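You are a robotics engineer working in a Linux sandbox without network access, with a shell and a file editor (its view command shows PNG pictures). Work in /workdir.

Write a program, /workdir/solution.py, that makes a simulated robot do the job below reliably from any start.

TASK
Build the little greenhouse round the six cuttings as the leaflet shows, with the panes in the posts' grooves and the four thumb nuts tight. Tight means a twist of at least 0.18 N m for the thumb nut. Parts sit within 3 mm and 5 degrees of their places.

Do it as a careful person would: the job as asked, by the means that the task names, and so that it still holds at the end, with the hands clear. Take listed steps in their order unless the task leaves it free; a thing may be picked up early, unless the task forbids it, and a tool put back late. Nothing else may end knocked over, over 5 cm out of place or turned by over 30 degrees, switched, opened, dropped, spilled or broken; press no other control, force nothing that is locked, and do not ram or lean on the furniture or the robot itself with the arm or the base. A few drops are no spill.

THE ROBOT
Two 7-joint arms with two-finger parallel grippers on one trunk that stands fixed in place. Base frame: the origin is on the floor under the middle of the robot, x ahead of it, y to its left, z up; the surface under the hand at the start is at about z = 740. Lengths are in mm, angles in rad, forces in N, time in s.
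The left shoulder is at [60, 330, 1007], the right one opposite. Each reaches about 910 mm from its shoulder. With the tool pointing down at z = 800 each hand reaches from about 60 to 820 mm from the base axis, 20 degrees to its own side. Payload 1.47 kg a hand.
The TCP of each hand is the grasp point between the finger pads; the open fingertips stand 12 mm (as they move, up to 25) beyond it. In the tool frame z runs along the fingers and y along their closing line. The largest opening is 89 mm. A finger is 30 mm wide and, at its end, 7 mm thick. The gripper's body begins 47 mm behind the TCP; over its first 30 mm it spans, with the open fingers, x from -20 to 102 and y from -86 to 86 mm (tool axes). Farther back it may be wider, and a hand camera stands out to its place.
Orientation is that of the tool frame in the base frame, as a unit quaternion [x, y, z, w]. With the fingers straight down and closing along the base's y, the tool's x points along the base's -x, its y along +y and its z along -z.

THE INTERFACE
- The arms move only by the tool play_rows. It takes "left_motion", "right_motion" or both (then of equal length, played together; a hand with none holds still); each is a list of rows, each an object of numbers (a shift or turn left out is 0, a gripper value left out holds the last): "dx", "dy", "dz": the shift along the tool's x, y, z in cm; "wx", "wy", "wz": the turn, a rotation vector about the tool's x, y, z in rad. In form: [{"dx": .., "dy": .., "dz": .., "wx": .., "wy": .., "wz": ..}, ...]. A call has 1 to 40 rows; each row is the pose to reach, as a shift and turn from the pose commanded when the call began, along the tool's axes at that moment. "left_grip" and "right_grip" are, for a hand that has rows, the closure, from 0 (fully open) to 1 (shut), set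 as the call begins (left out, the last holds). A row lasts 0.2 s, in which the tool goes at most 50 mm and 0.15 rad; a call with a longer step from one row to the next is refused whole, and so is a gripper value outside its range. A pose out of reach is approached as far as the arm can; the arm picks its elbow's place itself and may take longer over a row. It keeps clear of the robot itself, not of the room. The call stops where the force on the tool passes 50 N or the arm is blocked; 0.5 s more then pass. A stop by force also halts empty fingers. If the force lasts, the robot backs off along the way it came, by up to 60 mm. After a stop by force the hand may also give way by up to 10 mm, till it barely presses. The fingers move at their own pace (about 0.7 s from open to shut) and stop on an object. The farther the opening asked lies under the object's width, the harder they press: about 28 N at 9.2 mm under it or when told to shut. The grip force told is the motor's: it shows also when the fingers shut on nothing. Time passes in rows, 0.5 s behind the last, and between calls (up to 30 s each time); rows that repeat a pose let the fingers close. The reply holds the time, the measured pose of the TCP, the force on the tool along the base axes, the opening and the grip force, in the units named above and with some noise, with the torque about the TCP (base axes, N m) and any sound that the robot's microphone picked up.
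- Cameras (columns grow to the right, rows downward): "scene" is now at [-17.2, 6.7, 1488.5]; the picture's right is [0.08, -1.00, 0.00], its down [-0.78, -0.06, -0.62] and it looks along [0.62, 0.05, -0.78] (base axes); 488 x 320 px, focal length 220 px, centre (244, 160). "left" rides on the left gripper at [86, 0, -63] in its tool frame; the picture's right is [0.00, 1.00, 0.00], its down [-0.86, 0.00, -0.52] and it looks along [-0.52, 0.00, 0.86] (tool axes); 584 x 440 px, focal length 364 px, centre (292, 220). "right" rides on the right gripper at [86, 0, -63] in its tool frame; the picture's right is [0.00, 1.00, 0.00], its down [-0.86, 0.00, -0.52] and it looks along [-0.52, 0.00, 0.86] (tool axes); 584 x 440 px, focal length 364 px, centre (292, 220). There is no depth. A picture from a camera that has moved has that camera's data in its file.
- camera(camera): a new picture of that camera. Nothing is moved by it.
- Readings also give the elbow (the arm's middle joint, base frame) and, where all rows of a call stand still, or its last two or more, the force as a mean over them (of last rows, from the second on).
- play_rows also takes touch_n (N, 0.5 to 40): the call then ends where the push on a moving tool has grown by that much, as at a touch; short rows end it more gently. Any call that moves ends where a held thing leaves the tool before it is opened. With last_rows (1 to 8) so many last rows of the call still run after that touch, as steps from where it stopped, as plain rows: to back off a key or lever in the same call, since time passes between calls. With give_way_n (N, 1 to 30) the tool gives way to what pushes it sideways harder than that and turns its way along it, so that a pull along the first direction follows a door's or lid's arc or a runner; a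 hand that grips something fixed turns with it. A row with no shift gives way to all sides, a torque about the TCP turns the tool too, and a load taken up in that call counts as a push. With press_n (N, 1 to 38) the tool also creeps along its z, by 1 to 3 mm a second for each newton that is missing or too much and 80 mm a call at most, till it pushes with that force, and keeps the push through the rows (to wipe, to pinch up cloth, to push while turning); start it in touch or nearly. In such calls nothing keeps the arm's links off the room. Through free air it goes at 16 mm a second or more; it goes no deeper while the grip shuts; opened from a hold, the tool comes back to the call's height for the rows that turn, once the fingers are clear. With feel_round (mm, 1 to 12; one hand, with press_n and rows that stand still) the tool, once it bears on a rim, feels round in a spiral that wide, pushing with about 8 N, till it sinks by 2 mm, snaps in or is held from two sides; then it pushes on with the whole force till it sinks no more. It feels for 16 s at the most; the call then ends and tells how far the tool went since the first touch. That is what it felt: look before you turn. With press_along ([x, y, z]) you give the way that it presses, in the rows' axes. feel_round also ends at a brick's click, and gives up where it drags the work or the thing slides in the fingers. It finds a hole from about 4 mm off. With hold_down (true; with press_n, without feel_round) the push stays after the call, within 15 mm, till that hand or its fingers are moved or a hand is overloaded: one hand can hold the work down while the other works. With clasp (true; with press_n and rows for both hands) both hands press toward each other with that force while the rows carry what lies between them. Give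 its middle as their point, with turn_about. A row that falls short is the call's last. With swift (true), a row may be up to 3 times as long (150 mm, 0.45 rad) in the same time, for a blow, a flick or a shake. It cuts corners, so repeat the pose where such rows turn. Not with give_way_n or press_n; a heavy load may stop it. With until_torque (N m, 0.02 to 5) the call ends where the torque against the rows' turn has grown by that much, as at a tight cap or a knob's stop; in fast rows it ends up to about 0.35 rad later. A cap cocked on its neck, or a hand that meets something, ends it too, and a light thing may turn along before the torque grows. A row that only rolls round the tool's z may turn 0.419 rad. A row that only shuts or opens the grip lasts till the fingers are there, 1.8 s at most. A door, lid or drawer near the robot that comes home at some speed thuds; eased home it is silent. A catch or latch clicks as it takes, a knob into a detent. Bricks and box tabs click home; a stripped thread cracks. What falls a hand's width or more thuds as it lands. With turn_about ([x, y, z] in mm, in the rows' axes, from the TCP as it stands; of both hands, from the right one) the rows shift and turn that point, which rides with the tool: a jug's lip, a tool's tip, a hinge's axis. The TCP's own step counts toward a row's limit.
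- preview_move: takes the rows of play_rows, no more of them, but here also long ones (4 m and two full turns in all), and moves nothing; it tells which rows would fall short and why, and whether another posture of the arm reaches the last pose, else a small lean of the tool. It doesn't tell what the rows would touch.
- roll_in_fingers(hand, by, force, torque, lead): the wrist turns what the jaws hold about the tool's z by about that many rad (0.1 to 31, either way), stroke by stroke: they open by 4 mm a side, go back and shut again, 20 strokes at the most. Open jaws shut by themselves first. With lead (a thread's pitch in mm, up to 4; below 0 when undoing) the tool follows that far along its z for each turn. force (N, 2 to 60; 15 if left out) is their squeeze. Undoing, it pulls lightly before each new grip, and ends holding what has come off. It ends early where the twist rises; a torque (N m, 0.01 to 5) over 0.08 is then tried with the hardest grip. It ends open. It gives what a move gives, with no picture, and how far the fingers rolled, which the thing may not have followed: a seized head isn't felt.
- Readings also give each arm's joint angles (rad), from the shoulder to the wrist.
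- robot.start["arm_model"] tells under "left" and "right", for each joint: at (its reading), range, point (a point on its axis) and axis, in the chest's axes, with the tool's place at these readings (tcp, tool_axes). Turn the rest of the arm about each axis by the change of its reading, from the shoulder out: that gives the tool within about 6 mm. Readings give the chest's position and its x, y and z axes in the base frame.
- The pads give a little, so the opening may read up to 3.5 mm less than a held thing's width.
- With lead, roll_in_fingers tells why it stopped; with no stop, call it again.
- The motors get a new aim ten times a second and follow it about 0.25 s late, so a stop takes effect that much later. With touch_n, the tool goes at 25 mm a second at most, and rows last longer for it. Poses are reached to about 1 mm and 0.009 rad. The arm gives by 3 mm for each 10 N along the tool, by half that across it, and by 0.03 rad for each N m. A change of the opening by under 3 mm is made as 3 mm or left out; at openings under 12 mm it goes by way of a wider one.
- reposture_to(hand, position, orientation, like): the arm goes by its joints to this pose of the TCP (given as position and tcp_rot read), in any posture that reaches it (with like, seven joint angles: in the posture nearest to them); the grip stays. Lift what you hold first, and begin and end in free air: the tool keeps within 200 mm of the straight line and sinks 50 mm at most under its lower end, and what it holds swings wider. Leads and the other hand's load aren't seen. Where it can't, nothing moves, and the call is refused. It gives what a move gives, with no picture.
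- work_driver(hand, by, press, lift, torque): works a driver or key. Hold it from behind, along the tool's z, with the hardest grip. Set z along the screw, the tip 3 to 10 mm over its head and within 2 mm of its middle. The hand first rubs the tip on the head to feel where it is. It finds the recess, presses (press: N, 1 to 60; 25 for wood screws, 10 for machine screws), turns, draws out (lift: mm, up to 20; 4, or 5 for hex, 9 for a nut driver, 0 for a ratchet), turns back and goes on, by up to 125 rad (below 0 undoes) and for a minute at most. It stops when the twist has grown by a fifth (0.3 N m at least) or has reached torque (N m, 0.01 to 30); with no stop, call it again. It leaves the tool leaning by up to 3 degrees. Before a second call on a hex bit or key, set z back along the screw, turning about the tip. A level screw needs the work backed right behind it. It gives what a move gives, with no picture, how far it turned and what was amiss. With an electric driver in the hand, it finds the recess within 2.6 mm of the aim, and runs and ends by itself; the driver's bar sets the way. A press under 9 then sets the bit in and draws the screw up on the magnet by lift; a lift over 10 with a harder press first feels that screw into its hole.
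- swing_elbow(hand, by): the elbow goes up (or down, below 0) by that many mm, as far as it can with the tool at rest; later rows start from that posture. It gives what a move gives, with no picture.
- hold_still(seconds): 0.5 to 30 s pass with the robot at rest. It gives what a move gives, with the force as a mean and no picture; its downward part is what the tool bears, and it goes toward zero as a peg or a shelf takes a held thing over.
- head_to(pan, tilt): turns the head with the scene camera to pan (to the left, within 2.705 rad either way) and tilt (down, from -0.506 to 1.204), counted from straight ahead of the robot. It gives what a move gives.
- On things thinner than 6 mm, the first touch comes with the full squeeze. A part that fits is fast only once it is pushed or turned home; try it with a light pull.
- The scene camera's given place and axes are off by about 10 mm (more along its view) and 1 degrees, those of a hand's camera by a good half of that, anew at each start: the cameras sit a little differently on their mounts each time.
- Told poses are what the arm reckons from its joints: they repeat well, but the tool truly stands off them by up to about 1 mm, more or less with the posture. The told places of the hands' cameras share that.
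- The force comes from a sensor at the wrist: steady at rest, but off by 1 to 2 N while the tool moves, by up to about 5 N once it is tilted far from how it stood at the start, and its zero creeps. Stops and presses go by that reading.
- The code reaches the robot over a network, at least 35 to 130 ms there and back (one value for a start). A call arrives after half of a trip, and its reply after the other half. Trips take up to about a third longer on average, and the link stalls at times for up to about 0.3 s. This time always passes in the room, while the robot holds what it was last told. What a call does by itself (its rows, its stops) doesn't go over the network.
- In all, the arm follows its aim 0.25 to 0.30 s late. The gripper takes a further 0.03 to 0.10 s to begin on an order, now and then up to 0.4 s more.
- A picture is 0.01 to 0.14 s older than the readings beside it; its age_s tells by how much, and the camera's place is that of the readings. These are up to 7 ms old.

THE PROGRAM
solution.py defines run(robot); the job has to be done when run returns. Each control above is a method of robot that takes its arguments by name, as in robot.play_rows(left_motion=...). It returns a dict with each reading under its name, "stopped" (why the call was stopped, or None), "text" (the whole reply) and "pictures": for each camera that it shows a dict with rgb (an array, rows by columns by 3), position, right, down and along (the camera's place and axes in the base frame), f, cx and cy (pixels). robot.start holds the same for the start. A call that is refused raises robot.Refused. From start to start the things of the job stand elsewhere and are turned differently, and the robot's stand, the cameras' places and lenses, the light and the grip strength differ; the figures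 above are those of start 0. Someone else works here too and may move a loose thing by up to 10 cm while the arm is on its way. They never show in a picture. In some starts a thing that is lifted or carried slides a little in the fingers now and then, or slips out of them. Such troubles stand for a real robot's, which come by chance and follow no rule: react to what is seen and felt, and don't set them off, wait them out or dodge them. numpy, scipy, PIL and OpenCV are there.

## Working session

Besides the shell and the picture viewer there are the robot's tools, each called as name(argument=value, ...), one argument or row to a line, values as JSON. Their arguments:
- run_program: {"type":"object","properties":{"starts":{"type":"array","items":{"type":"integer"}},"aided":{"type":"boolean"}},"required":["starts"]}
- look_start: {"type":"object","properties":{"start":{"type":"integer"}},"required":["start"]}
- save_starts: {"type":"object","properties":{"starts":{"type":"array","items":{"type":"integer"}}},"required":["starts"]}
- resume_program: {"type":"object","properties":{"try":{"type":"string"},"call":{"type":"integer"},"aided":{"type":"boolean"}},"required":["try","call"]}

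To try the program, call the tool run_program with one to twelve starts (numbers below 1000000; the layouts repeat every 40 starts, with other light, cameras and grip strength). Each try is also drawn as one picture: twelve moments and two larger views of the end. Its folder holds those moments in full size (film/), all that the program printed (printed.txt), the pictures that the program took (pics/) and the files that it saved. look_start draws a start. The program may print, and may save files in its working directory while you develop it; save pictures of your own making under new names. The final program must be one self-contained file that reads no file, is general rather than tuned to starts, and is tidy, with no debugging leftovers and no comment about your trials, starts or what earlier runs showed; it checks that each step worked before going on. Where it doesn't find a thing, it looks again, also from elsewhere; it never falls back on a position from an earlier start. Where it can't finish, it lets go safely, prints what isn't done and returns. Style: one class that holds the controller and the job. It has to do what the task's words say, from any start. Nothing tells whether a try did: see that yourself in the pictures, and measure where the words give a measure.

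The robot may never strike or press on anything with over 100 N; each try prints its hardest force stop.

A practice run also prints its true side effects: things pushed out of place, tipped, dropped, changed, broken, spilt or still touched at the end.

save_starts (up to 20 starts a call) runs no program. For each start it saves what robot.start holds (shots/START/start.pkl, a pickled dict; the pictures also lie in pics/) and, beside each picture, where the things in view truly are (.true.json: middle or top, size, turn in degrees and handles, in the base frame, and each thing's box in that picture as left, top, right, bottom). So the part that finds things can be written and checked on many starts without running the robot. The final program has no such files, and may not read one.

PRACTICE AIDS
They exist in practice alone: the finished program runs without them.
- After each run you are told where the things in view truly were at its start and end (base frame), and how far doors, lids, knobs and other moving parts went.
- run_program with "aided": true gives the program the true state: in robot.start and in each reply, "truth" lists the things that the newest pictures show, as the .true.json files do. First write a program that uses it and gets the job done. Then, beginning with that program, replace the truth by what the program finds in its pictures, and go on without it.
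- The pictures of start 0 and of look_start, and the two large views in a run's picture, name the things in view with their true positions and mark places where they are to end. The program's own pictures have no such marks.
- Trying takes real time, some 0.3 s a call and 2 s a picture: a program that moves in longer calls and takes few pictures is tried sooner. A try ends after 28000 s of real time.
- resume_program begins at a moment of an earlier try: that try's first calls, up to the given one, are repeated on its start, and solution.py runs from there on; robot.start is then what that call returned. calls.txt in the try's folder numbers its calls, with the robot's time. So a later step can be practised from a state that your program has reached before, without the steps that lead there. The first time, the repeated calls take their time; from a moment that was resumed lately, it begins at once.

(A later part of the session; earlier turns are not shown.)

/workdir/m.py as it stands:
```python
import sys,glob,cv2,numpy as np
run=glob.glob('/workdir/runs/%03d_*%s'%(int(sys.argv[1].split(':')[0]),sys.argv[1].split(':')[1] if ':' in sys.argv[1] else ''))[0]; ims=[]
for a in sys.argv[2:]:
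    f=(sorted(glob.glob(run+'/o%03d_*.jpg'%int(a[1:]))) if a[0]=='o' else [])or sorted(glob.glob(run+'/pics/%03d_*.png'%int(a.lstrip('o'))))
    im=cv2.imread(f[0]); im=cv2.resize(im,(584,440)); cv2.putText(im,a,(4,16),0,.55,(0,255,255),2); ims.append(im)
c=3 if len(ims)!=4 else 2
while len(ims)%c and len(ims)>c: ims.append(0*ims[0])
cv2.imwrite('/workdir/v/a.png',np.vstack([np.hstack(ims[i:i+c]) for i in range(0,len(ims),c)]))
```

```bash
cd /workdir && sed -n 1,400p src/e_job.py
```

```text
# ---------------------------------------------------------------- the controller and the job

class Setback(Exception):
    """A step didn't work out."""


class Greenhouse:
    """Moves the arms, keeps track of the parts and builds the greenhouse."""

    def __init__(self, robot):
        self.robot = robot
        self.now = robot.start
        self.mount = {hand: at() for hand in SIDES}
        self.opening = {hand: OPEN for hand in SIDES}
        self.held = {hand: None for hand in SIDES}
        self.base = self.base_home = self.board = None
        self.keep_free = solid()
        self.parts = []
        self.fixtures = solid((250, 1200, -1500, 1500, 0, 955))
        self.random = np.random.default_rng(0)

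    # ------------------------------------------------------------ where things are

    def tcp(self, hand):
        T = at(*self.now[hand + '_position'])
        T[:3, :3] = Rotation.from_quat(self.now[hand + '_tcp_rot']).as_matrix()
        return T

    def roll(self, hand):
        return SIDES[hand] * np.degrees(self.now[hand + '_joint angles'][6])

    def pose(self, part):
        return part.pose if part.seat is None else self.base @ part.seat

    def loose(self, sort):
        return [part for part in self.parts if part.kind is sort and part.seat is None]

    def free_seats(self, sort):
        return [seat for seat in sort.seats if not any(part.seat is seat for part in self.parts)]

    def solids(self, *but, opaque=False):
        """The parts, apart from those named and those in a hand."""
        but += tuple(self.held.values())
        return joined(*[moved(self.pose(part), part.kind.solid) for part in self.parts
                        if not any(part is other for other in but) and not (opaque and part.kind in PANES)])

    def obstacles(self, *but):
        base = solid() if self.base is None else moved(self.base, BASE.solid)
        return joined(self.fixtures, base, self.solids(*but))

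    def blockers(self, *but):
        """What may hide a part from a camera."""
        return joined(moved(self.base, BASE.solid), self.solids(*but, opaque=True))

    def body(self, hand):
        """The gripper with what it holds, in the tool's frame."""
        part = self.held[hand]
        if part is None:
            return gripper(self.opening[hand])
        return joined(gripper(part.width), moved(part.in_hand, part.kind.solid))

    # ------------------------------------------------------------ moving

    def play(self, hand, poses, start=None, opening=None, **options):
        """Takes the tool through the poses; returns why it was stopped, or None."""
        if opening is not None:
            self.opening[hand] = opening
            options[hand + '_grip'] = float(np.clip(1 - opening / OPEN, 0, 1))
        poses, start, stopped = list(poses), self.tcp(hand) if start is None else start, None
        while poses and not stopped:
            back, rows = inv(start), []
            while poses and len(rows) < 40 and (not rows or norm(turn_of(back @ poses[0])) < 2.6):
                start = poses.pop(0)
                values = np.r_[carry(back, start[:3, 3]) / 10, turn_of(back @ start)]
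                rows.append(dict(zip(('dx', 'dy', 'dz', 'wx', 'wy', 'wz'), values.tolist())))
            self.now = self.robot.play_rows(**{hand + '_motion': rows}, **options)
            stopped = self.now['stopped']
        part = self.held[hand]
        if part is not None and ('left the tool' in (stopped or '') or self.now[hand + '_grip_width'] < part.width - 8):
            self.held[hand], part.pose, part.lost = None, self.tcp(hand) @ part.in_hand, True
            log('SLIP', part.kind.name, part.pose[:3, 3], 'since', self.now['clock'] - DEV.t_shut, 'from', DEV.p_shut)  #D
            raise Setback(f'a {part.kind.name} slipped out')
        return stopped

    def shift(self, hand, way, stride=20.0, start=None, **options):
        """Moves the tool in a straight line without turning it."""
        start = self.tcp(hand) if start is None else start
        count = max(1, int(np.ceil(norm(way) / stride)))
        return self.play(hand, [at(*(np.multiply(way, k / count))) @ start for k in range(1, count + 1)], start, **options)

    def nudge(self, hand, now, goal, point, stride=10.0, **options):
        """Brings a point of the tool's frame nearest to its place at the goal, in the arm's own whole steps."""
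        first, last = (Rotation.from_matrix(T[:3, :3]).as_euler('ZYX', degrees=True) for T in (now, goal))
        turns = np.round(2 * wrap(last - first)) / 2

        def pose(share, way):
            return step(now[:3, 3] + share * way, Rotation.from_euler('ZYX', first + share * turns, degrees=True).as_rotvec())

        way = np.round(carry(goal, point) - carry(pose(1, np.zeros(3)), point))
        count = int(np.ceil(max(norm(way) / stride, norm(turns) / 4)))
        return self.play(hand, [pose(min(1, (k + 1) / count), way) for k in range(count + 1)], now, **options) if count else None

    def set_fingers(self, hand, opening):
        self.play(hand, [self.tcp(hand)] * 2, opening=opening)
        return self.now[hand + '_grip_width']

    def route(self, hand, goal):
        """Poses that lead to the goal within reach and clear of everything, or None."""
        start, body, things = self.tcp(hand), self.body(hand), self.obstacles()
        room = [gap(moved(T, body), things) for T in (start, goal)]

        def raised(T, height, inward):
            toward = unit((SHOULDERS[hand] - T[:3, 3]) * (1, 1, 0))
            T = at(*(inward * toward + max(0, height - T[2, 3]) * UP)) @ T
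            for _ in range(12):
                if arm_state(hand, T)[0][0] < 8:
                    T = at(*(8 * toward)) @ T
            return T

        def ways():
            yield []
            for height in range(850, 1130, 45):
                yield [raised(start, height, 0), raised(goal, height, 0)]
            for _ in range(80):
                height = self.random.uniform(900, 1130)
                yield [raised(T, height - self.random.uniform(0, 60), self.random.uniform(0, 120)) for T in (start, goal)]

        def passable(poses):
            spare, bend, _, _ = arm_state(hand, poses)
            if spare.min() < 1 or bend.min() < 15:
                return False
            need = np.minimum(*[min(0.6 * clear, clear - 1) + 0.15 * norm(poses[:, :2, 3] - T[:2, 3], axis=1)
                                for T, clear in zip((start, goal), room)])
            return (gaps(moved(poses, body), things, 15).reshape(len(poses), -1).min(1) >= np.minimum(need, 15)).all()

        for way in ways():
            stations = [start, *way, goal]
            legs = [(A, B, self.roll(hand) if i < 2 else None)
                    for i, (A, B) in enumerate(zip(stations, stations[1:])) if B is goal or not np.allclose(A, B)]
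            if passable(np.concatenate([glide(hand, A, B, 8, 2.5, roll) for A, B, roll in legs])):
                return [T for A, B, roll in legs for T in [*glide(hand, A, B, roll=roll), B]]
        return None

    def travel(self, hand, goal, opening=None):
        """Takes the tool to the goal round whatever is in the way, with the other hand aside."""
        self.rest(*(other for other in SIDES if other != hand))
        self.go(hand, goal, opening)

    def go(self, hand, goal, opening=None):
        if opening is not None:
            self.opening[hand] = opening
        poses = self.route(hand, goal)
        if poses is None:
            raise Setback(f'the {hand} hand has no clear way')
        stopped = self.play(hand, poses, opening=opening)
        if apart(self.tcp(hand), goal) > 10 or norm(turn_of(inv(goal) @ self.tcp(hand))) > 0.06:
            raise Setback(f'the {hand} hand did not arrive ({stopped})')

    def rest(self, *hands):
        """Puts hands aside, out of the other's way and of the scene camera's view."""
        for hand in hands:
            home = at(330, 500 * SIDES[hand], 1080) @ DOWN
            if apart(self.tcp(hand), home) > 20:
                self.go(hand, home)

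    # ------------------------------------------------------------ looking

    def snap(self, hand):
        """A picture from the hand's camera; its tool is the most exact reading of the tool's pose."""
        view = make_view(self.robot.camera(camera=hand)['pictures'][hand], self.mount[hand], solid())
        view.tool = view.told @ inv(LENS)
        view.fingers = moved(view.tool, fingers(self.now[hand + '_grip_width']))
        self.dev_view(hand, view)  #D
        return view

    def look(self, hand, point, distance, turn=0.0, side=0.0, tilts=(0, 10, 20, 30, 40)):
        """A picture of the point at the first tilt that the hand reaches, in a list that is empty at none."""
        point = np.array(point, float)
        toward = at(*point) @ rot('z', bearing(point - SHOULDERS[hand]) + side)
        self.opening[hand] = OPEN
        for tilt in tilts:
            T = toward @ rot('y', -tilt) @ rot('z', turn - side) @ at(z=distance) @ NADIR @ inv(LENS)
            if reaches(hand, [T, T @ at(z=10)]) and gap(moved(T, gripper(OPEN)), self.obstacles()) > 15:
                try:
                    self.travel(hand, T, OPEN)
                except Setback:
                    continue
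                return [self.snap(hand)]
        return []

    def look_round(self, point, distance, tilt):
        """Pictures of the point from all sides, by the nearer hand."""
        hand = min(SIDES, key=lambda hand: norm(point - SHOULDERS[hand]))
        return [view for side in (0, 100, 180, -100)
                for view in self.look(hand, point, distance, 0, side, (tilt, tilt / 2, 0) if side else (tilt, 35, 45))]

    def spot(self):
        """The base's rough place, from the scene camera."""
        self.rest(*SIDES)
        for pan, tilt in ((0, 0.85), (0.3, 0.8), (-0.3, 0.8), (0, 0.65), (0, 1.0)):
            self.now = self.robot.head_to(pan=pan, tilt=tilt)
            T, score = spot_base(make_view(self.robot.camera(camera='scene')['pictures']['scene'], at(), solid()))
            if score > 0.25:
                yield T

    def sight_base(self, views, near):
        """The base's pose and its support, from anywhere round a rough place."""
        T = top_guesses(views, BASE, near[:2, 3] - 230, near[:2, 3] + 230, range(-12, 13, 2), 2.0, 1)[0]
        return fit(views, BASE.edges, T, (20, 20, 20, 3, 3, 3), solid())

    def calibrate(self, hand):
        """Finds how the hand's camera sits on its mount, and with that the base; returns the pictures."""
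        for rough in self.spot() if self.base is None else [self.base] * 2:
            views = [view for turn in (0, -100, -50, 50, 100)
                     for view in self.look(hand, carry(rough, BASE_TOP * UP), 400, turn)]
            sightings = [(view, *self.sight_base([view], rough)) for view in views]
            sightings = [(view, T) for view, T, support in sightings if support > 0.3]
            if len(sightings) >= 3:
                mount, base, scatter = solve_mount(*zip(*sightings))
                log('calibrate', hand, len(sightings), scatter, base[:3, 3])  #D
                if scatter < 2.5:
                    self.mount[hand], self.base = mount, levelled(base, BOARD_Z)
                    for view in views:
                        view.pose = view.told @ mount
                    return views[:1]
        raise Setback('the base was not found')

    def scan(self, hand, distance, spots):
        return [view for x, y in spots
                for view in self.look(hand, carry(self.base_home, (x, y * SIDES[hand], BASE_TOP)), distance)]

    def survey(self):
        """Finds the base, the board, the leaflet and all the parts."""
        views = []
        for hand in SIDES:
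            views += self.calibrate(hand)
            self.base_home = self.base
            views += self.scan(hand, 400, ((-110, 40), (-90, 230), (-90, 430), (110, 430), (110, 230)))
        low, high, leaflet = survey_board(views, self.base)
        self.board, self.fixtures = (low, high), joined(leaflet, furniture(low, high))
        log('board', low - self.base[:2, 3], high - self.base[:2, 3], carry(inv(self.base), leaflet[0, 0] - leaflet[0, 1] * 74 - leaflet[0, 3] * 107.5), leaflet[0, 4, 1])  #D
        self.find_missing(views)
        for pane in self.loose(SHORT_PANE) + self.loose(LONG_PANE):
            holders = [block(8, 10, 0, 22, side * pane.kind.solid[0, 4, 0] * 2 / 3) for side in (1, -1)]
            self.fixtures = joined(self.fixtures, moved(pane.pose, solid(*holders)))

    def missing(self, sort):
        return len(sort.seats) - sum(part.kind is sort for part in self.parts)

    def add(self, sort, T, support):
        """Takes a sighting for a missing part if it is good and nothing else is known to be there."""
        clear = gap(moved(T, shrunk(sort.solid, 4)), joined(self.obstacles())) > 0
        support > 0.3 and self.missing(sort) and log('  add', sort.name, support, clear, T[:3, 3] - self.base[:3, 3], tilt_of(T), self.dev_error(sort, T))  #D
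        if self.missing(sort) and support > 0.3 and clear:
            self.parts.append(SimpleNamespace(kind=sort, pose=T, seat=None, lost=False, in_hand=None, width=None))

    def find(self, sorts, views, low, high):
        """Adds the missing parts that the views show between low and high; looks closer at tumbled ones."""
        for sort in filter(self.missing, sorts):
            for T, support in standing(views, sort, low, high, self.blockers()):
                if support > (0.45 if sort in (POT, POST, NUT, ROOF) else 0.3):
                    self.add(sort, T, support)
        for sort in (POT, NUT, POST):
            for place in colour_guesses(views, sort, low, high, self.obstacles()) if sort in sorts else []:
                if self.missing(sort) and gap(moved(at(*place), solid(block(6, 6, -1, 1))), self.obstacles()) > 0:
                    self.add(sort, *self.study(sort, place))

    def study(self, sort, place):
        """The pose and support of a part near the place that may lie any way."""
        views = self.look_round(place, 230, 24)
        self.dev_study(sort, place, views)  #D
        fits = [fit_part(views, sort, T, self.blockers(), False) for T in tumble_guesses(views, sort, place, self.random)]
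        return max(fits, key=lambda found: found[1])

    def find_missing(self, views=()):
        """Searches the whole board for missing parts, from nearer if these views don't show them."""
        order = (ROOF, POST, LONG_PANE, SHORT_PANE, POT, NUT)
        low, high = self.board[0] - 45, self.board[1] + 95
        low[1] -= 50
        if views:
            self.find(order, views, low, high)
        if any(map(self.missing, order)):
            spots = [(x, y) for x in (-150, -10) for y in (70, 240, 410)] + [(150, 410), (150, 260)]
            self.find(order, self.scan('left', 320, spots) + self.scan('right', 320, spots), low, high)

    def find_lost(self):
        """Looks for each part that was not where it was thought to be, first round about that place."""
        self.dev_refind()  #D
        for part in [part for part in self.parts if part.lost]:
            self.parts = [other for other in self.parts if other is not part]
            place = np.r_[part.pose[:2, 3], BOARD_Z + 20]
            self.find([part.kind], self.look_round(place, 340, 12), place[:2] - 150, place[:2] + 150)
        self.find_missing()

    def measure_part(self, part, views):
        """Refines the pose of a loose part that should be in view."""
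        upright = tilt_of(part.pose) < 3
        slack = (4, 4, 1, 0.5, 0.5, 5) if upright else (3, 3, 3, 4, 4, 4)
        T, support = fit(views, part.kind.edges, part.pose, slack, self.blockers(part), (12, 8, 5, 3, 2))
        last = fit(views[-1:], part.kind.edges, T, slack, self.blockers(part), (3,))[1]
        log('  measure', part.kind.name, support, last, (T - part.pose)[:3, 3], self.dev_error(part.kind, T))  #D
        self.dev_draw('measure', views[-1], [(part.kind.edges, T)])  #D
        if min(support, last) < 0.22 or apart(T, part.pose) > 8:
            part.lost = True
            raise Setback(f'a {part.kind.name} is not where it was')
        part.pose = T

    def measure_grip(self, hand, view):
        """Refines where the held part sits in the fingers."""
        part = self.held[hand]
        edges = carried(part.in_hand, part.kind.edges)
        T, support = fit([view], edges, view.tool, (4, 0.5, 4, 0.5, 6, 0.5), solid(), (12, 8, 5, 3, 2))
        change = inv(view.tool) @ T
        log('  grip', part.kind.name, support, change[:3, 3], np.degrees(turn_of(change)))  #D
        part.in_hand = change @ part.in_hand
        return support

    def measure_base(self, views, hand):
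        """Refines the base's pose from its own edges and those of the parts on it."""
        seated = [part for part in self.parts if part.seat is not None]
        edges = np.vstack([BASE.edges] + [carried(part.seat, part.kind.edges)[::3] for part in seated])
        blockers = joined(shrunk(joined(*[moved(self.pose(part), part.kind.solid) for part in seated
                                          if part.kind not in PANES]), 2.5), self.in_view(hand, views))
        T, support = fit(views, edges, self.base, (4, 4, 1, 0.1, 0.1, 1.5), blockers)
        log('  base', support, (T - self.base)[:3, 3], T[:3, 3], swing_twist(T)[1])  #D
        if support < 0.2:
            raise Setback('the base is not where it was')
        self.base = T

    def in_view(self, hand, views):
        """The held part as it stands in the last view."""
        part = self.held[hand]
        return solid() if part is None or part.kind in PANES else moved(views[-1].tool @ part.in_hand, part.kind.solid)

    def measure_seat(self, hand, goal, views):
        """The held part's place, as exactly as the views show the rod or the grooves that it has to meet."""
        sort, before = self.held[hand].kind, self.base
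        if sort is ROOF:
            return goal
        self.measure_base(views, hand)
        goal = self.base @ inv(before) @ goal
        if sort is NUT:
            tip = at(*goal[:2, 3], self.base[2, 3] + ROD_TIP)
            T, support = fit(views, ROD_EDGES, tip, (1, 1, 0.3, 0.1, 0.1, 0.1), self.in_view(hand, views), (4, 3, 2))
            log('  rod', support, (T - tip)[:3, 3])  #D
            return at(*(T - tip)[:2, 3]) @ goal
        if sort in PANES:
            ends = []
            for side in (1, -1):
                end = carry(goal, (side * (sort.solid[0, 4, 0] + 1), 0, sort.top))
                post = min((self.base @ seat for seat in POST.seats), key=lambda T: norm(T[:3, 3] - end))
                T, support = fit(views, POST.edges, post, (0.7, 0.7, 0.3, 0.2, 0.2, 2), solid(), (3, 2))
                ends.append(carry(T @ inv(post), end))
                log('  groove', support, ends[-1] - end)  #D
            return at(*np.mean(ends, 0)[:2], goal[2, 3]) @ rot('z', bearing(ends[0] - ends[1]))
        return goal

    # ------------------------------------------------------------ choosing grips

    @staticmethod
    def span(sort, way):
        """How wide the part is between the pads as the tool comes at it."""
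        boxes = moved(inv(way.tool), sort.solid)
        return 2 * (abs(boxes[:, 0, 1]) + extents(boxes)[:, 1]).max() if sort is POT else way.width

    def opening_for(self, part, way):
        spare = 22 if tilt_of(part.pose) > 3 else 24 if part.kind in PANES else 13
        return min(OPEN, self.span(part.kind, way) + spare)

    def room_to_take(self, hand, part, way, things):
        """The least clearance while the hand comes at the part, shuts and lifts it."""
        T, wide = part.pose @ way.tool, gripper(self.opening_for(part, way))
        room = gap(moved(T, wide), things, 8)
        if room < 1 or not reaches(hand, [T @ at(z=-BACK_OFF), at(z=LIFT) @ T]):
            return 0
        return min(room, gap(moved([T @ at(z=-k * BACK_OFF / 3) for k in (1, 2, 3)], wide), things, 8),
                   gap(moved([T, at(z=LIFT / 2) @ T, at(z=LIFT) @ T], gripper(way.width)), self.obstacles(part), 8))

    def room_to_put(self, hand, sort, way, goal, things):
        """The least clearance while the hand lowers the part, lets go and backs off."""
        T = goal.pose @ inv(way.in_hand)
        above = at(z=goal.above) @ T
        if not reaches(hand, [above, T @ at(z=-BACK_OFF)]):
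            return 0
        loose = gripper(way.width + RELEASE)
        room = gap(moved(T, loose), things, 8)
        if room < 1:
            return 0
        return min(room, gap(moved([T @ at(z=-k * BACK_OFF / 3) for k in (1, 2, 3)], loose), things, 8),
                   gap(moved([at(z=k * goal.above / 4) @ T for k in (1, 2, 3, 4)], gripper(way.width)), things, 8))

    def plan(self, part, goals, limit):
        """The easiest hand, grip and goal by which the part gets to one of the goals, or None."""
        sort, best = part.kind, None
        with_it, without = self.obstacles(), self.obstacles(part)
        tools, poses = part.pose @ np.array([way.tool for way in sort.grips]), np.array([goal.pose for goal in goals])
        costs = np.array([way.cost for way in sort.grips]) + (np.degrees(np.arccos(-tools[:, 2, 2].clip(-1, 1))) / 35) ** 2
        options = [(cost, hand, way) for hand in SIDES for cost, way in zip(costs + strain(hand, tools), sort.grips)
                   if sort is not NUT or goals[0].seat is None or way.cost == 0]
```

```bash
cd /workdir && sed -n 401,720p src/e_job.py
```

```text
        for cost, hand, way in sorted(options, key=lambda option: option[0]):
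            if cost >= limit:
                break
            totals = cost + strain(hand, poses @ inv(way.in_hand)) + [goal.cost for goal in goals]
            room = self.room_to_take(hand, part, way, with_it) if totals.min() < limit else 0
            for k in np.argsort(totals) if room >= 1 else []:
                if totals[k] + 3 / room < limit:
                    other = self.room_to_put(hand, sort, way, goals[k], without)
                    if other >= 1 and totals[k] + 3 / room + 3 / other < limit:
                        limit = totals[k] + 3 / room + 3 / other
                        best = SimpleNamespace(cost=limit, part=part, hand=hand, way=way, goal=goals[k])
        return best

    def seat_goals(self, sort, seats):
        return [SimpleNamespace(pose=self.base @ seat @ rot('z', turn), seat=seat, above=sort.above, cost=0.0)
                for seat in seats for turn in sort.turns]

    def parking_goals(self, part):
        """Free spots on the board near the part from which a hand takes it easily to its seat."""
        low, high = self.board
        radius = norm(part.kind.solid[:, 4, :2], axis=1).max()
        spots = np.array([(x, y, BOARD_Z) for x in np.arange(low[0] + radius + 8, high[0] - radius, 15)
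                          for y in np.arange(low[1] + radius + 8, high[1] - radius - 8, 15)])
        columns = solid(*[block(radius, radius, BOARD_Z + 3, BOARD_Z + 200, x, y) for x, y, _ in spots])
        things = joined(self.obstacles(part), shrunk(self.keep_free, -18))
        room = gaps(columns, things[(things[:, 0, 2] + extents(things)[:, 2]) > BOARD_Z + 3], 45)
        seats = [(self.base @ seat)[:3, 3] for seat in self.free_seats(part.kind)]
        hand = min(SIDES, key=lambda hand: min(norm(seat - SHOULDERS[hand]) for seat in seats))
        far = norm((spots - SHOULDERS[hand])[:, :2], axis=1)
        costs = norm(spots - part.pose[:3, 3], axis=1) / 300 + ((45 - room) / 20) ** 2 + np.maximum(0, far - 650) / 10
        chosen = []
        for k in np.argsort(costs):
            if room[k] > 8 and len(chosen) < 6 and all(norm(spots[k] - spots[other]) > 50 for other in chosen):
                chosen.append(k)
        stands = [(at(), 0)]
        if part.kind is POT and tilt_of(part.pose) > 45:
            stands += [(rot('z', side) @ about((17, 0, 0), rot('y', tilt)) @ rot('z', -side), tilt / 4)
                       for side in range(0, 360, 90) for tilt in (10, 20)]
        return [SimpleNamespace(pose=at(*spots[k]) @ rot('z', turn) @ stand, seat=None, above=LIFT, cost=costs[k] + cost)
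                for k in chosen for turn in range(0, 360, 30) for stand, cost in stands]

    def next_move(self, parts, seats):
        """The easiest move of a part to a seat, or else to a spot from which it can be taken better."""
        best = None
        for part in parts:
            if seats and tilt_of(part.pose) < 6:
                limit = best.cost if best else 9 if part.kind in (POT, POST, NUT) else 50
                best = self.plan(part, self.seat_goals(part.kind, seats), limit) or best
        for part in parts if best is None else []:
            goals = self.parking_goals(part) if part.kind not in PANES else []
            best = self.plan(part, goals, best.cost if best else 60) or best if goals else best
        best and log('move', best.part.kind.name, best.hand, 'seat' if best.goal.seat is not None else 'park', best.cost, best.way.cost, best.part.pose[:3, 3] - self.base[:3, 3], best.goal.pose[:3, 3] - self.base[:3, 3])  #D
        return best

    # ------------------------------------------------------------ taking and putting

    def take(self, hand, part, way):
        """Comes at the part under the camera's eye, grips it and lifts it."""
        self.travel(hand, part.pose @ way.tool @ at(z=-BACK_OFF), self.opening_for(part, way))
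        views = [self.snap(hand)]
        self.measure_part(part, views)
        self.nudge(hand, views[0].tool, part.pose @ way.tool @ at(z=10 - BACK_OFF), np.zeros(3))
        blocked = self.nudge(hand, self.tcp(hand), part.pose @ way.tool, np.zeros(3), 5, touch_n=5)
        views.append(self.snap(hand))
        self.measure_part(part, views)
        if blocked:
            raise Setback(f'the hand met something on its way to a {part.kind.name}')
        off = inv(views[-1].tool) @ part.pose @ way.tool
        if norm(off[:3, 3]) > 0.8:
            self.nudge(hand, views[-1].tool, part.pose @ way.tool, np.zeros(3), 2)
        width = self.set_fingers(hand, 0)
        log('  shut', width, off[:3, 3], self.now[hand + '_wrist_force'])  #D
        if not way.width - 4 < width < way.width + 3:
            part.lost = True
            raise Setback(f'a {part.kind.name} was not gripped')
        self.held[hand], part.in_hand, part.width = part, way.in_hand, way.width
        DEV.t_shut, DEV.p_shut = self.now['clock'], part.pose[:3, 3].copy()  #D
        self.shift(hand, LIFT * UP, 5)

    def let_go(self, hand):
        """Opens the fingers a little and draws the hand back."""
        part, self.held[hand] = self.held[hand], None
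        part.pose = self.tcp(hand) @ part.in_hand
        self.set_fingers(hand, part.width + RELEASE)
        self.back_off(hand)

    def back_off(self, hand):
        self.shift(hand, -BACK_OFF * self.tcp(hand)[:3, 2], 12)

    def height(self, hand, goal):
        """How far the held part is above its place."""
        return (self.tcp(hand) @ self.held[hand].in_hand)[2, 3] - goal[2, 3]

    def line_up(self, hand, view, goal, height):
        """Brings the held part to a height over its place; tells how far off it was sideways."""
        part = self.held[hand]
        if part.kind is NUT:
            goal = at(*goal[:3, 3]) @ rot('z', swing_twist(view.tool @ part.in_hand)[1])
        off = inv(goal) @ view.tool @ part.in_hand
        log('  off', off[:3, 3], np.degrees(turn_of(off)))  #D
        self.dev_draw('hover', view, [(part.kind.edges, view.tool @ part.in_hand), (BASE.edges, self.base)] + [(p.kind.edges, self.pose(p)) for p in self.parts if p.seat is not None and p.kind in (POST, ROOF)])  #D
        self.nudge(hand, view.tool, at(z=height) @ goal @ inv(part.in_hand), part.in_hand[:3, 3], 8)
        return abs(off[:2, 3]).max()

    def park(self, hand, goal):
        """Stands the held part on the board."""
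        part = self.held[hand]
        self.travel(hand, at(z=LIFT) @ goal @ inv(part.in_hand))
        view = self.snap(hand)
        self.measure_grip(hand, view)
        self.line_up(hand, view, goal, 10)
        self.shift(hand, -16 * UP, 2, touch_n=3)
        log('  parked', self.height(hand, goal))  #D
        self.let_go(hand)
        part.pose = levelled(part.pose, BOARD_Z)
        self.measure_part(part, [self.snap(hand)])

    def enter(self, hand, goal):
        """Tries to start the held part into its seat; draws back if it meets a rim."""
        sort = self.held[hand].kind
        start = self.height(hand, goal)
        stopped = self.shift(hand, (sort.entry - ENTERED[sort.name] - 1.5 - start) * UP, 1.5, touch_n=3)
        depth = sort.entry - self.height(hand, goal)
        log('  enter', stopped, depth, self.now[hand + '_wrist_force'], self.now[hand + '_wrist_torque'])  #D
        if stopped and depth < ENTERED[sort.name] - 1:
            self.shift(hand, np.round(depth + 4) * UP, 3)
            return False
        return True

    def insert(self, hand, goal):
        """Lines the held part up over its seat and lowers it until it sits."""
        part = self.held[hand]
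        sort, views = part.kind, []
        above = at(z=sort.above) @ goal @ inv(part.in_hand)
        for side in (60, -60) if sort in PANES else ():
            aside = above @ at(y=side)
            if reaches(hand, aside) and gap(moved(aside, self.body(hand)), self.obstacles()) > 4:
                self.travel(hand, aside)
                views.append(self.snap(hand))
        self.travel(hand, above)
        for attempt in range(12):
            for _ in range(3):
                views = views[:3] + [self.snap(hand)]
                self.measure_grip(hand, views[-1])
                goal = self.measure_seat(hand, goal, views)
                trial = goal @ at(*PROBES[attempt])
                if self.line_up(hand, views[-1], trial, sort.entry + 4) < 0.8 and len(views) > 1:
                    break
            if self.enter(hand, goal):
                break
        else:
            raise Setback(f'a {sort.name} does not go into its seat')
        if sort is NUT:
            return self.tighten(hand, goal)
        stopped = self.shift(hand, -(self.height(hand, goal) + 4) * UP, 4, touch_n=8)
        log('  seated', stopped, self.height(hand, goal), self.now[hand + '_wrist_force'])  #D
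        self.let_go(hand)

    def tighten(self, hand, goal):
        """Rolls the nut that stands on its rod down until it is tight."""
        part = self.held[hand]
        self.play(hand, [self.tcp(hand)] * 8, press_n=4)
        log('  pressed', self.height(hand, goal), self.now[hand + '_wrist_force'])  #D
        self.held[hand] = None
        for _ in range(5):
            self.now = self.robot.roll_in_fingers(hand=hand, by=25, lead=1, torque=0.28)
            log('  rolled', self.now['stopped'], (self.tcp(hand) @ part.in_hand)[2, 3] - goal[2, 3], self.now['text'][-90:])  #D
            if self.now['stopped']:
                break
        self.opening[hand] = self.now[hand + '_grip_width']
        self.back_off(hand)

    def carry_out(self, move):
        hand, part, goal = move.hand, move.part, move.goal
        if part.kind is ROOF and goal.seat is not None:
            before = self.base
            self.view_base(hand, at(z=goal.above) @ goal.pose @ inv(move.way.in_hand))
            goal.pose = self.base @ inv(before) @ goal.pose
        self.take(hand, part, move.way)
        if goal.seat is None:
            self.park(hand, goal.pose)
        else:
            self.insert(hand, goal.pose)
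            part.seat = goal.seat
            view = self.snap(hand)  #D
            self.dev_draw('done', view, [(part.kind.edges, self.pose(part))])  #D
            log('  truth', self.dev_error(part.kind, self.pose(part)))  #D

    def view_base(self, hand, near):
        """Measures the base with the empty hand from round about a pose."""
        views = []
        for shift in ((-40, 0, -60), (30, 0, -40), (0, 0, -20)):
            if reaches(hand, near @ at(*shift)):
                self.travel(hand, near @ at(*shift), OPEN)
                views.append(self.snap(hand))
        self.measure_base(views, hand)

    # ------------------------------------------------------------ the job

    def regroup(self, trouble):
        """Gets both hands empty and clear after a setback, and finds what has gone astray."""
        print('Setback:', trouble)
        log('SETBACK', trouble)  #D
        self.dev_setback(trouble)  #D
        for hand in SIDES:
            if self.held[hand] is not None:
                raise trouble
            if gap(moved(self.tcp(hand), self.body(hand)), self.obstacles()) < 15:
                self.set_fingers(hand, max(self.opening[hand], self.now[hand + '_grip_width'] + RELEASE))
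                self.back_off(hand)
        self.find_lost()

    def work_off(self, pending, next_move):
        """Moves parts until none is pending, taking setbacks as they come."""
        for _ in range(24):
            if not pending():
                return
            try:
                move = next_move()
                if move is None:
                    raise Setback(f'no hand can take a {pending()[0].kind.name}')
                self.carry_out(move)
            except Setback as trouble:
                self.regroup(trouble)
        raise Setback('too many setbacks')

    def working_place(self):
        """The nearest place of the base at which an upright hand reaches each nut."""
        for back in range(0, 200, 5):
            base = at(x=-back) @ self.base
            tools = [at(*carry(base @ seat, (0, 0, NUT.above + 45))) @ DOWN for seat in NUT.seats]
            if all(max(arm_state(hand, T)[0][0] for hand in SIDES) > 14 for T in tools):
                break
        return base

    def pinch_for(self, goal):
        """A hand and a grip on a rib between two pockets that serve to draw the base to the goal."""
        things = joined(self.fixtures, self.solids(), moved(self.base, BASE.solid[1:]))
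        options = [(way.cost + strain(hand, [T @ way.tool @ at(z=z) for T in (self.base, goal) for z in (0, -90)]).sum(), hand, way)
                   for hand in SIDES for way in RIB_GRIPS]
        for cost, hand, way in sorted(options, key=lambda option: option[0]):
            poses = [self.base @ way.tool @ at(z=-z) for z in range(0, 91, 30)]
            if np.isfinite(cost) and gap(moved(poses, gripper(way.width + 16)), things) > 3:
                return hand, way
        raise Setback('no hand can take hold of the base')

    def near_base(self, sort, margin):
        """The loose parts that lie within a margin of where the base is or is to go."""
        return [part for part in self.loose(sort) if gap(moved(part.pose, sort.solid), self.keep_free, 99) < margin]

    def clear_way(self):
        """Parks the nuts that lie in the base's way, and puts the pots that do into their pockets."""
        def next_move():
            moves = [self.next_move(self.near_base(POT, 12), self.free_seats(POT)[::-1][:3]),
                     self.next_move(self.near_base(NUT, 6), [])]
            return moves[0] or moves[1] or self.next_move(self.loose(POT), self.free_seats(POT)[2:])

        self.work_off(lambda: self.near_base(POT, 12) + self.near_base(NUT, 6), next_move)

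    def draw_base(self, goal):
        """Slides the base toward the robot by one of its ribs."""
        hand, way = self.pinch_for(goal)
        self.travel(hand, self.base @ way.tool @ at(z=-90), way.width + 16)
        view = self.snap(hand)
        self.measure_base([view], hand)
        if self.nudge(hand, view.tool, self.base @ way.tool, np.zeros(3), 5, touch_n=5):
            raise Setback('the hand met something on its way to the base')
        width = self.set_fingers(hand, 0)
        start = self.tcp(hand)
        stopped = self.shift(hand, (goal - self.base)[:3, 3], 6)
        log('  drawn', width, stopped, self.now[hand + '_wrist_force'])  #D
        self.base = at(*(self.tcp(hand) - start)[:2, 3]) @ self.base
        self.set_fingers(hand, way.width + 16)
        self.shift(hand, -90 * self.tcp(hand)[:3, 2], 12)
        self.measure_base([self.snap(hand)], hand)

    def push_base_home(self):
        """Pushes the finished greenhouse back to where its base stood."""
        hand = 'left' if self.base[1, 3] > 0 else 'right'
        pusher = at(-99.5, 0, 16.5) @ rot('y', -58) @ DOWN @ at(z=-fingertip(OPEN))
        self.travel(hand, at(x=-30) @ self.base @ pusher, OPEN)
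        for _ in range(3):
            view = self.snap(hand)
            self.measure_base([view], hand)
            way = (self.base_home - self.base)[:3, 3] * (1, 1, 0)
            if way[0] < 2:
                break
            self.nudge(hand, view.tool, at(x=-6) @ self.base @ pusher, np.zeros(3))
            stopped = self.shift(hand, way + (7, 0, 0), 5)
            log('  pushed', way, stopped, self.now[hand + '_wrist_force'])  #D
            self.base = at(*way) @ self.base
            self.shift(hand, (-30, 0, 0))

    def bring_near(self):
        goal = self.working_place()
        self.keep_free = moved(goal, solid((-96, 96 + apart(goal, self.base), -124, 124, 0, 200)))
        if apart(goal, self.base) > 1:
            self.clear_way()
            self.draw_base(goal)

    def install(self, sort):
        if sort is POST:
            self.work_off(lambda: self.near_base(NUT, 25), lambda: self.next_move(self.near_base(NUT, 25), []))
        self.work_off(lambda: self.loose(sort), lambda: self.next_move(self.loose(sort), self.free_seats(sort)))

    def finish(self):
        if apart(self.base, self.base_home) > 4:
            self.push_base_home()
        self.rest(*SIDES)

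    def stages(self):
        return [self.survey, self.bring_near] + [lambda sort=sort: self.install(sort) for sort in STEPS] + [self.finish]


def run(robot):
    job = Greenhouse(robot)
    for stage in job.stages():
        stage()
```

```bash
cd /workdir && ls runs | tail -8; d=$(ls -d runs/017_*38); cat $d/log.txt | cut -c1-170 | sed -n 1,400p | grep -v -E '^\S+ \S+ +(measure|add) ' | tail -190
```

```text
013_start40
014_start40
015_start40
016_start21
017_start31
017_start32
017_start38
017_start61
230 386s move post left seat 3.39 1.00 [-134.69 403.99 1.12] [75.33 -102.78 15.9]
238 400s  shut 24.00 [-0.63 -0.18 1.06] [0.5, 0.1, 0.3]
241 407s  grip post 0.72 [-0.52 0.25 0.39] [0.34 0.37 0.06]
241 407s  base 0.67 [0.4 -0.67 0.75] [564.43 -35.27 748.65] 0.06
241 407s  off [0.5 -0.41 133.47] [-0.23 -0.46 0.05]
243 408s  grip post 0.68 [-0.05 0.02 0.01] [0.03 -0.02 -0.05]
243 408s  base 0.69 [0.21 0.12 -0.02] [564.63 -35.15 748.63] 0.08
243 408s  off [0.47 0.62 126.53] [-0.22 0.07 0.09]
245 411s  enter None 7.41 [0.4, 0.0, -0.5] [0.0, 0.04, 0.0]
246 418s  seated touch@30 4.99 [0.1, 0.6, 0.6]
249 421s  truth err [0.1 -0. -6.6] yaw 0 tilt 0/1
249 421s == stage 3 done; cpu 2
249 421s move short pane right seat 1.06 0.06 [-15.07 -299.03 -0.45] [0.23 -102.99 22.06]
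257 436s  shut 2.80 [-0.92 -1.02 0.81] [-0.5, 0.0, 0.0]
264 446s  grip short pane 0.80 [-0.61 0.04 0.02] [-0.2 -1. 0.21]
264 446s  base 0.58 [-0.64 0.68 -1.09] [563.99 -34.47 747.54] 0.10
264 446s  groove 0.71 [-0.67 0.19 0.3]
264 446s  groove 0.24 [-0.32 -0.12 0.]
264 446s  off [1.77 1.1 126.73] [0.39 -1.28 0.07]
266 448s  grip short pane 0.69 [0.03 -0.03 -0.29] [-0.09 -0.22 0.01]
266 448s  base 0.58 [0.05 -0.02 -0.08] [564.04 -34.49 747.46] 0.12
266 448s  groove 0.72 [-0.87 0.15 0.28]
266 448s  groove 0.19 [-0.51 -0.07 0.]
266 448s  off [-0.29 0.91 98.69] [0.01 0. 0.11]
268 450s  grip short pane 0.76 [-0.05 -0.06 -0.25] [-0.08 -0.24 0.06]
268 450s  base 0.59 [0.01 -0.01 -0.02] [564.04 -34.5 747.44] 0.11
268 450s  groove 0.72 [-0.99 0.14 0.23]
268 450s  groove 0.23 [-0.51 -0.44 0.01]
268 450s  off [-0.21 -0.2 97.69] [0.12 -0.27 0.3]
270 452s  enter touch@4 -2.11 [0.1, 0.0, 0.3] [-0.01, 0.01, 0.0]
272 453s  grip short pane 0.78 [0.03 -0.08 -0.28] [-0.06 -0.17 0.05]
272 453s  base 0.59 [-0.01 0.03 -0.11] [564.04 -34.47 747.33] 0.11
272 453s  groove 0.71 [-1.07 0.1 0.25]
272 453s  groove 0.21 [-0.7 -0.55 -0.]
272 453s  off [-0.6 -0.52 97.82] [0.16 0.09 0.01]
274 457s  enter None 9.31 [-0.1, 0.0, -0.3] [0.0, -0.03, 0.01]
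275 462s  seated touch@23 2.10 [-0.5, -0.3, 1.0]
278 465s  truth err [-0.2 0.7 -1.4] yaw 0 tilt 1/0
278 465s move short pane right seat 1.07 0.00 [30.6 -299.89 0.79] [-0.02 103.06 21.72]
285 475s  shut 2.80 [0.02 -0.58 -1.05] [-0.6, -0.1, -0.1]
290 484s  grip short pane 0.81 [-0.58 0.02 0.98] [-0.19 -0.76 0.19]
290 484s  base 0.54 [0.27 -0.04 -0.11] [564.31 -34.51 747.21] 0.21
290 484s  groove 0.71 [-1.46 -0.03 0.34]
290 484s  groove 0.55 [-0.69 0.34 0.03]
290 484s  off [2.08 0.15 124.72] [0.12 -1.29 -0.06]
292 485s  grip short pane 0.76 [-0.12 0.03 0.16] [-0.04 -0.26 0.02]
292 485s  base 0.56 [-0.04 -0.06 -0.04] [564.27 -34.57 747.18] 0.19
292 485s  groove 0.72 [-1.43 -0.02 0.37]
292 485s  groove 0.54 [-0.81 0.31 0.05]
292 485s  off [0.08 0.61 98.66] [0.23 0.05 -0.21]
294 489s  enter None 9.73 [-0.1, 0.0, -0.4] [-0.01, -0.02, 0.0]
295 494s  seated None 1.38 [-0.5, -1.2, 6.2]
298 498s  truth err [0.5 -0.4 -2.1] yaw 0 tilt 1/0
298 498s == stage 4 done; cpu 1
298 498s move long pane right seat 1.52 0.44 [120.47 -299.72 1.08] [-74.81 -0.19 22.63]
305 509s  shut 2.80 [-1.82 0.3 -0.54] [-0.3, -0.1, -0.2]
313 522s  grip long pane 0.73 [-0.26 0.19 1.8] [-0.04 -0.82 0.13]
313 522s  base 0.56 [-0.18 0.13 0.6] [564.1 -34.44 747.77] 0.13
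313 522s  groove 0.70 [-0.15 -0.07 0.28]
313 522s  groove 0.83 [-0.41 -0.38 0.24]
313 522s  off [2.14 1.03 124.02] [-0.38 -1.04 -0.03]
315 524s  grip long pane 0.70 [-0.12 0.16 1.] [-0.05 -0.15 0.]
315 524s  base 0.57 [0.04 0.04 -0.09] [564.13 -34.4 747.69] 0.14
315 524s  groove 0.67 [-0.03 -0.21 0.37]
315 524s  groove 0.80 [-0.18 -0.49 0.19]
315 524s  off [0.67 0.01 96.7] [0.12 -0.45 -0.05]
317 528s  enter touch@8 4.48 [-0.2, -1.0, -0.1] [-0.03, 0.01, 0.01]
319 529s  grip long pane 0.77 [-0.09 0.09 0.52] [-0.03 0.03 -0.03]
319 529s  base 0.57 [-0.02 0.04 -0.08] [564.11 -34.36 747.61] 0.15
319 529s  groove 0.68 [0.03 -0.31 0.41]
319 529s  groove 0.80 [-0.14 -0.34 0.18]
319 529s  off [-0.9 0.39 96.98] [0.15 0.13 -0.08]
321 530s  grip long pane 0.73 [-0.1 0.05 0.43] [-0.03 0.1 -0.01]
321 530s  base 0.58 [-0.01 -0.05 -0.02] [564.1 -34.42 747.59] 0.15
321 530s  groove 0.68 [0.06 -0.3 0.42]
321 530s  groove 0.79 [-0.13 -0.36 0.13]
321 530s  off [-0.03 0.54 97.03] [0.17 0.2 -0.13]
323 534s  enter None 9.55 [-0.3, -0.1, -0.6] [0.01, -0.06, 0.0]
324 540s  seated None -1.20 [1.2, 1.0, 2.7]
327 542s  truth err [0.2 -0.4 -1.3] yaw 0 tilt 0/0
327 542s move long pane right seat 1.55 0.44 [75.04 -300.02 0.5] [75.04 0.26 21.85]
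335 556s  shut 2.80 [-1.66 -1.46 -0.29] [0.0, -0.1, -0.2]
341 567s  grip long pane 0.62 [0.03 0.07 -0.04] [-0.02 -0.16 0.01]
341 567s  base 0.52 [0.07 -0.01 -0.01] [564.17 -34.42 747.57] -0.04
341 567s  groove 0.38 [0.24 0.13 -0.02]
341 567s  groove 0.81 [0.13 -0.01 0.12]
341 567s  off [-0.23 -0.79 125.61] [-0.02 -0.28 0.36]
343 571s  enter None 8.75 [-0.2, -0.2, -0.8] [0.04, -0.03, 0.0]
344 577s  seated None 0.52 [-1.1, -0.4, 6.2]
347 580s  truth err [-1.6 -1.2 -1.7] yaw -0 tilt 0/0
347 580s == stage 5 done; cpu 1
347 580s move roof left seat 1.30 0.00 [84.17 368.91 1.02] [0.38 0.41 116.]
354 590s  base 0.47 [0.48 -0.57 1.34] [564.66 -34.99 748.91] 0.12
361 600s  shut 15.90 [-0.84 0.98 0.67] [0.2, -0.3, 0.6]
364 606s  grip roof 0.76 [-0.36 0.12 -0.1] [-0.22 0. 0.06]
364 606s  off [0.3 0.98 38.23] [0.58 0.14 -0.16]
366 607s  grip roof 0.77 [0. 0. 0.02] [0.01 -0.01 -0.]
366 607s  off [0.28 0.25 26.42] [0.08 0.12 -0.17]
367 610s  enter None 7.67 [0.3, -0.1, -2.2] [0.02, 0.04, 0.01]
368 612s  seated touch@5 3.23 [-0.1, 0.1, -0.3]
371 614s  truth err [0.1 -0.3 -4.1] yaw 0 tilt 0/1
371 614s == stage 6 done; cpu 0
371 614s move thumb nut right seat 2.56 0.00 [-203.36 13.78 0.39] [-74.81 103.46 125.74]
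379 632s  shut 24.80 [0.28 -0.65 -0.48] [-0.2, -0.3, -0.2]
382 637s  grip thumb nut 0.76 [-2.37 0.11 1.32] [-0.02 -1.68 0.]
382 637s  base 0.48 [-0.86 0.58 0.96] [563.8 -34.41 749.88] 0.06
382 637s  rod 0.36 [0.07 -0.06 -0.]
382 637s  off [-2.4 -2.1 23.61] [-1. 1.79 -0.]
384 638s  grip thumb nut 0.71 [-0.62 0.07 0.62] [-0.03 -0.5 -0.]
384 638s  base 0.50 [-0. 0.21 0.43] [563.8 -34.21 750.31] 0.12
384 638s  rod 0.00 [0. 0. 0.]
384 638s  off [-0.96 -0.41 13.76] [-0.49 0.32 0.]
386 640s  grip thumb nut 0.68 [-0.04 0.01 0.07] [-0.02 -0.07 -0.]
386 640s  base 0.49 [0.14 0.05 0.15] [563.94 -34.15 750.45] 0.10
386 640s  rod 0.00 [0. 0. 0.]
386 640s  off [0.29 -0.94 15.93] [0.13 0.18 0.]
388 642s  enter None 2.18 [-0.2, -0.4, -0.8] [0.06, -0.03, 0.0]
389 645s  pressed 8.72 [-1.4, -2.0, 4.6]
390 645s  stop roll_in_fingers the grip shut on nothing
390 675s  rolled the grip shut on nothing 7.81 pan, tilt: [0.0, 0.852]
fingers rolled: 5.934
strokes: 3
stopped: the grip shut on nothing
392 677s  truth err far
392 677s move thumb nut left seat 2.67 0.00 [-78.88 185.72 -1.33] [-74.36 -102.46 126.81]
400 692s  shut 26.80 [0.28 -0.92 0.37] [0.2, 0.1, 0.2]
403 697s  grip thumb nut 0.66 [-1.81 -0.04 2.07] [-0. -2.05 -0.]
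403 697s  base 0.49 [0.11 -1.24 0.95] [564.05 -35.4 751.4] -0.03
403 697s  rod 0.33 [0.03 0.02 -0.01]
403 697s  off [-2.6 2.03 25.51] [0.4 1.92 0.]
405 699s  grip thumb nut 0.67 [-0.38 -0.03 0.36] [0.02 0.13 0.]
405 699s  base 0.57 [0.38 -0.44 2.11] [564.43 -35.83 753.51] -0.03
405 699s  rod 0.00 [0. 0. 0.]
405 699s  off [-0.99 0.37 13.05] [-0.32 -0.28 0.]
407 700s  grip thumb nut 0.65 [-0.25 -0.07 0.27] [0.03 -0.22 0.]
407 700s  base 0.57 [0.31 -0.34 0.77] [564.74 -36.17 754.28] -0.06
407 700s  rod 0.00 [0. 0. 0.]
407 700s  off [-0.24 -0.08 14.95] [0.17 0.51 0.]
409 702s  enter None 0.56 [0.3, 0.0, -0.6] [0.01, 0.02, 0.02]
410 705s  pressed 4.03 [-0.9, 1.3, 4.2]
411 705s  stop roll_in_fingers the grip shut on nothing
411 725s  rolled the grip shut on nothing 0.75 pan, tilt: [0.0, 0.852]
fingers rolled: 2.967
strokes: 2
stopped: the grip shut on nothing
413 727s  truth err far
413 727s move thumb nut left seat 2.86 0.00 [-177.56 -107.66 -5.4] [75.59 104.02 124.81]
420 736s  shut 26.40 [-0.11 -0.46 1.28] [0.4, -0.1, 0.0]
423 742s  grip thumb nut 0.68 [-1.46 -0.09 2.01] [0.02 -1.85 -0.]
423 742s  base 0.44 [0.68 -0.41 -0.31] [565.42 -36.58 753.97] 0.11
423 742s  rod 0.50 [-0.4 -0.41 0.]
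423 742s  off [-2.42 0.33 25.04] [-0.42 1.92 0.]
425 744s  grip thumb nut 0.67 [-0.15 0.01 0.19] [0.01 -0.12 -0.]
425 744s  base 0.53 [-0.1 0.35 -1.08] [565.32 -36.23 752.89] 0.14
425 744s  rod 0.00 [0. 0. 0.]
425 744s  off [-0.02 -0. 17.02] [0.05 -0.16 -0.]
427 746s  enter None 1.61 [0.2, -0.1, -0.2] [0.02, 0.01, 0.01]
428 748s  pressed 7.59 [-1.0, 0.6, 2.9]
429 748s  stop roll_in_fingers the grip shut on nothing
429 768s  rolled the grip shut on nothing 6.60 pan, tilt: [0.0, 0.852]
fingers rolled: 2.793
strokes: 2
stopped: the grip shut on nothing
431 770s  truth err far
431 770s move thumb nut right park 3.67 1.56 [-192.89 362.81 -3.69] [-179.62 269.12 -3.89]
438 785s  shut 25.20 [0.22 -0.01 0.28] [-0.4, 0.2, 0.1]
441 788s  grip thumb nut 0.74 [-2.39 0.02 1.87] [0. -1.28 0.]
441 788s  off [-1.48 -3.43 29.61] [-1.21 0.47 -0.]
443 792s  parked -1.95
446 795s move thumb nut right seat 2.81 0.00 [-178.64 272.13 -3.96] [75.76 -101.69 126.61]
452 803s  shut 26.80 [-0.05 -0.35 -0.09] [-0.4, -0.1, -0.2]
455 810s  grip thumb nut 0.77 [-1.87 0.06 1.76] [-0.03 -1.8 0.]
455 810s  base 0.42 [-0.28 1.11 -0.07] [565.04 -35.12 752.82] 0.26
455 810s  rod 0.48 [0.23 0.07 -0.02]
455 810s  off [1.24 -5.33 24.52] [-2.33 -0.92 -0.]
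457 811s  grip thumb nut 0.71 [-0.25 0.02 0.35] [-0.03 -0.47 -0.]
457 811s  base 0.40 [0.17 0.09 -0.21] [565.21 -35.02 752.61] 0.18
457 811s  rod 0.00 [0. 0. 0.]
457 811s  off [0.13 0.02 16.24] [-0.05 0.23 -0.]
458 813s  enter None 1.16 [-0.1, 0.0, -0.7] [0.01, -0.02, 0.0]
459 815s  pressed 6.14 [-2.0, -0.8, 4.1]
460 815s  stop roll_in_fingers the grip shut on nothing
460 835s  rolled the grip shut on nothing 4.45 0.0, 0.852]
heard: thud
fingers rolled: 2.793
strokes: 2
stopped: the grip shut on nothing
462 837s  truth err far
462 837s == stage 7 done; cpu 8
463 840s == stage 8 done; cpu 0
```

```bash
cd /workdir && python3 m.py 17:38 o382 o386 o392 o423 o425 o431
```

```text
(no output)
```

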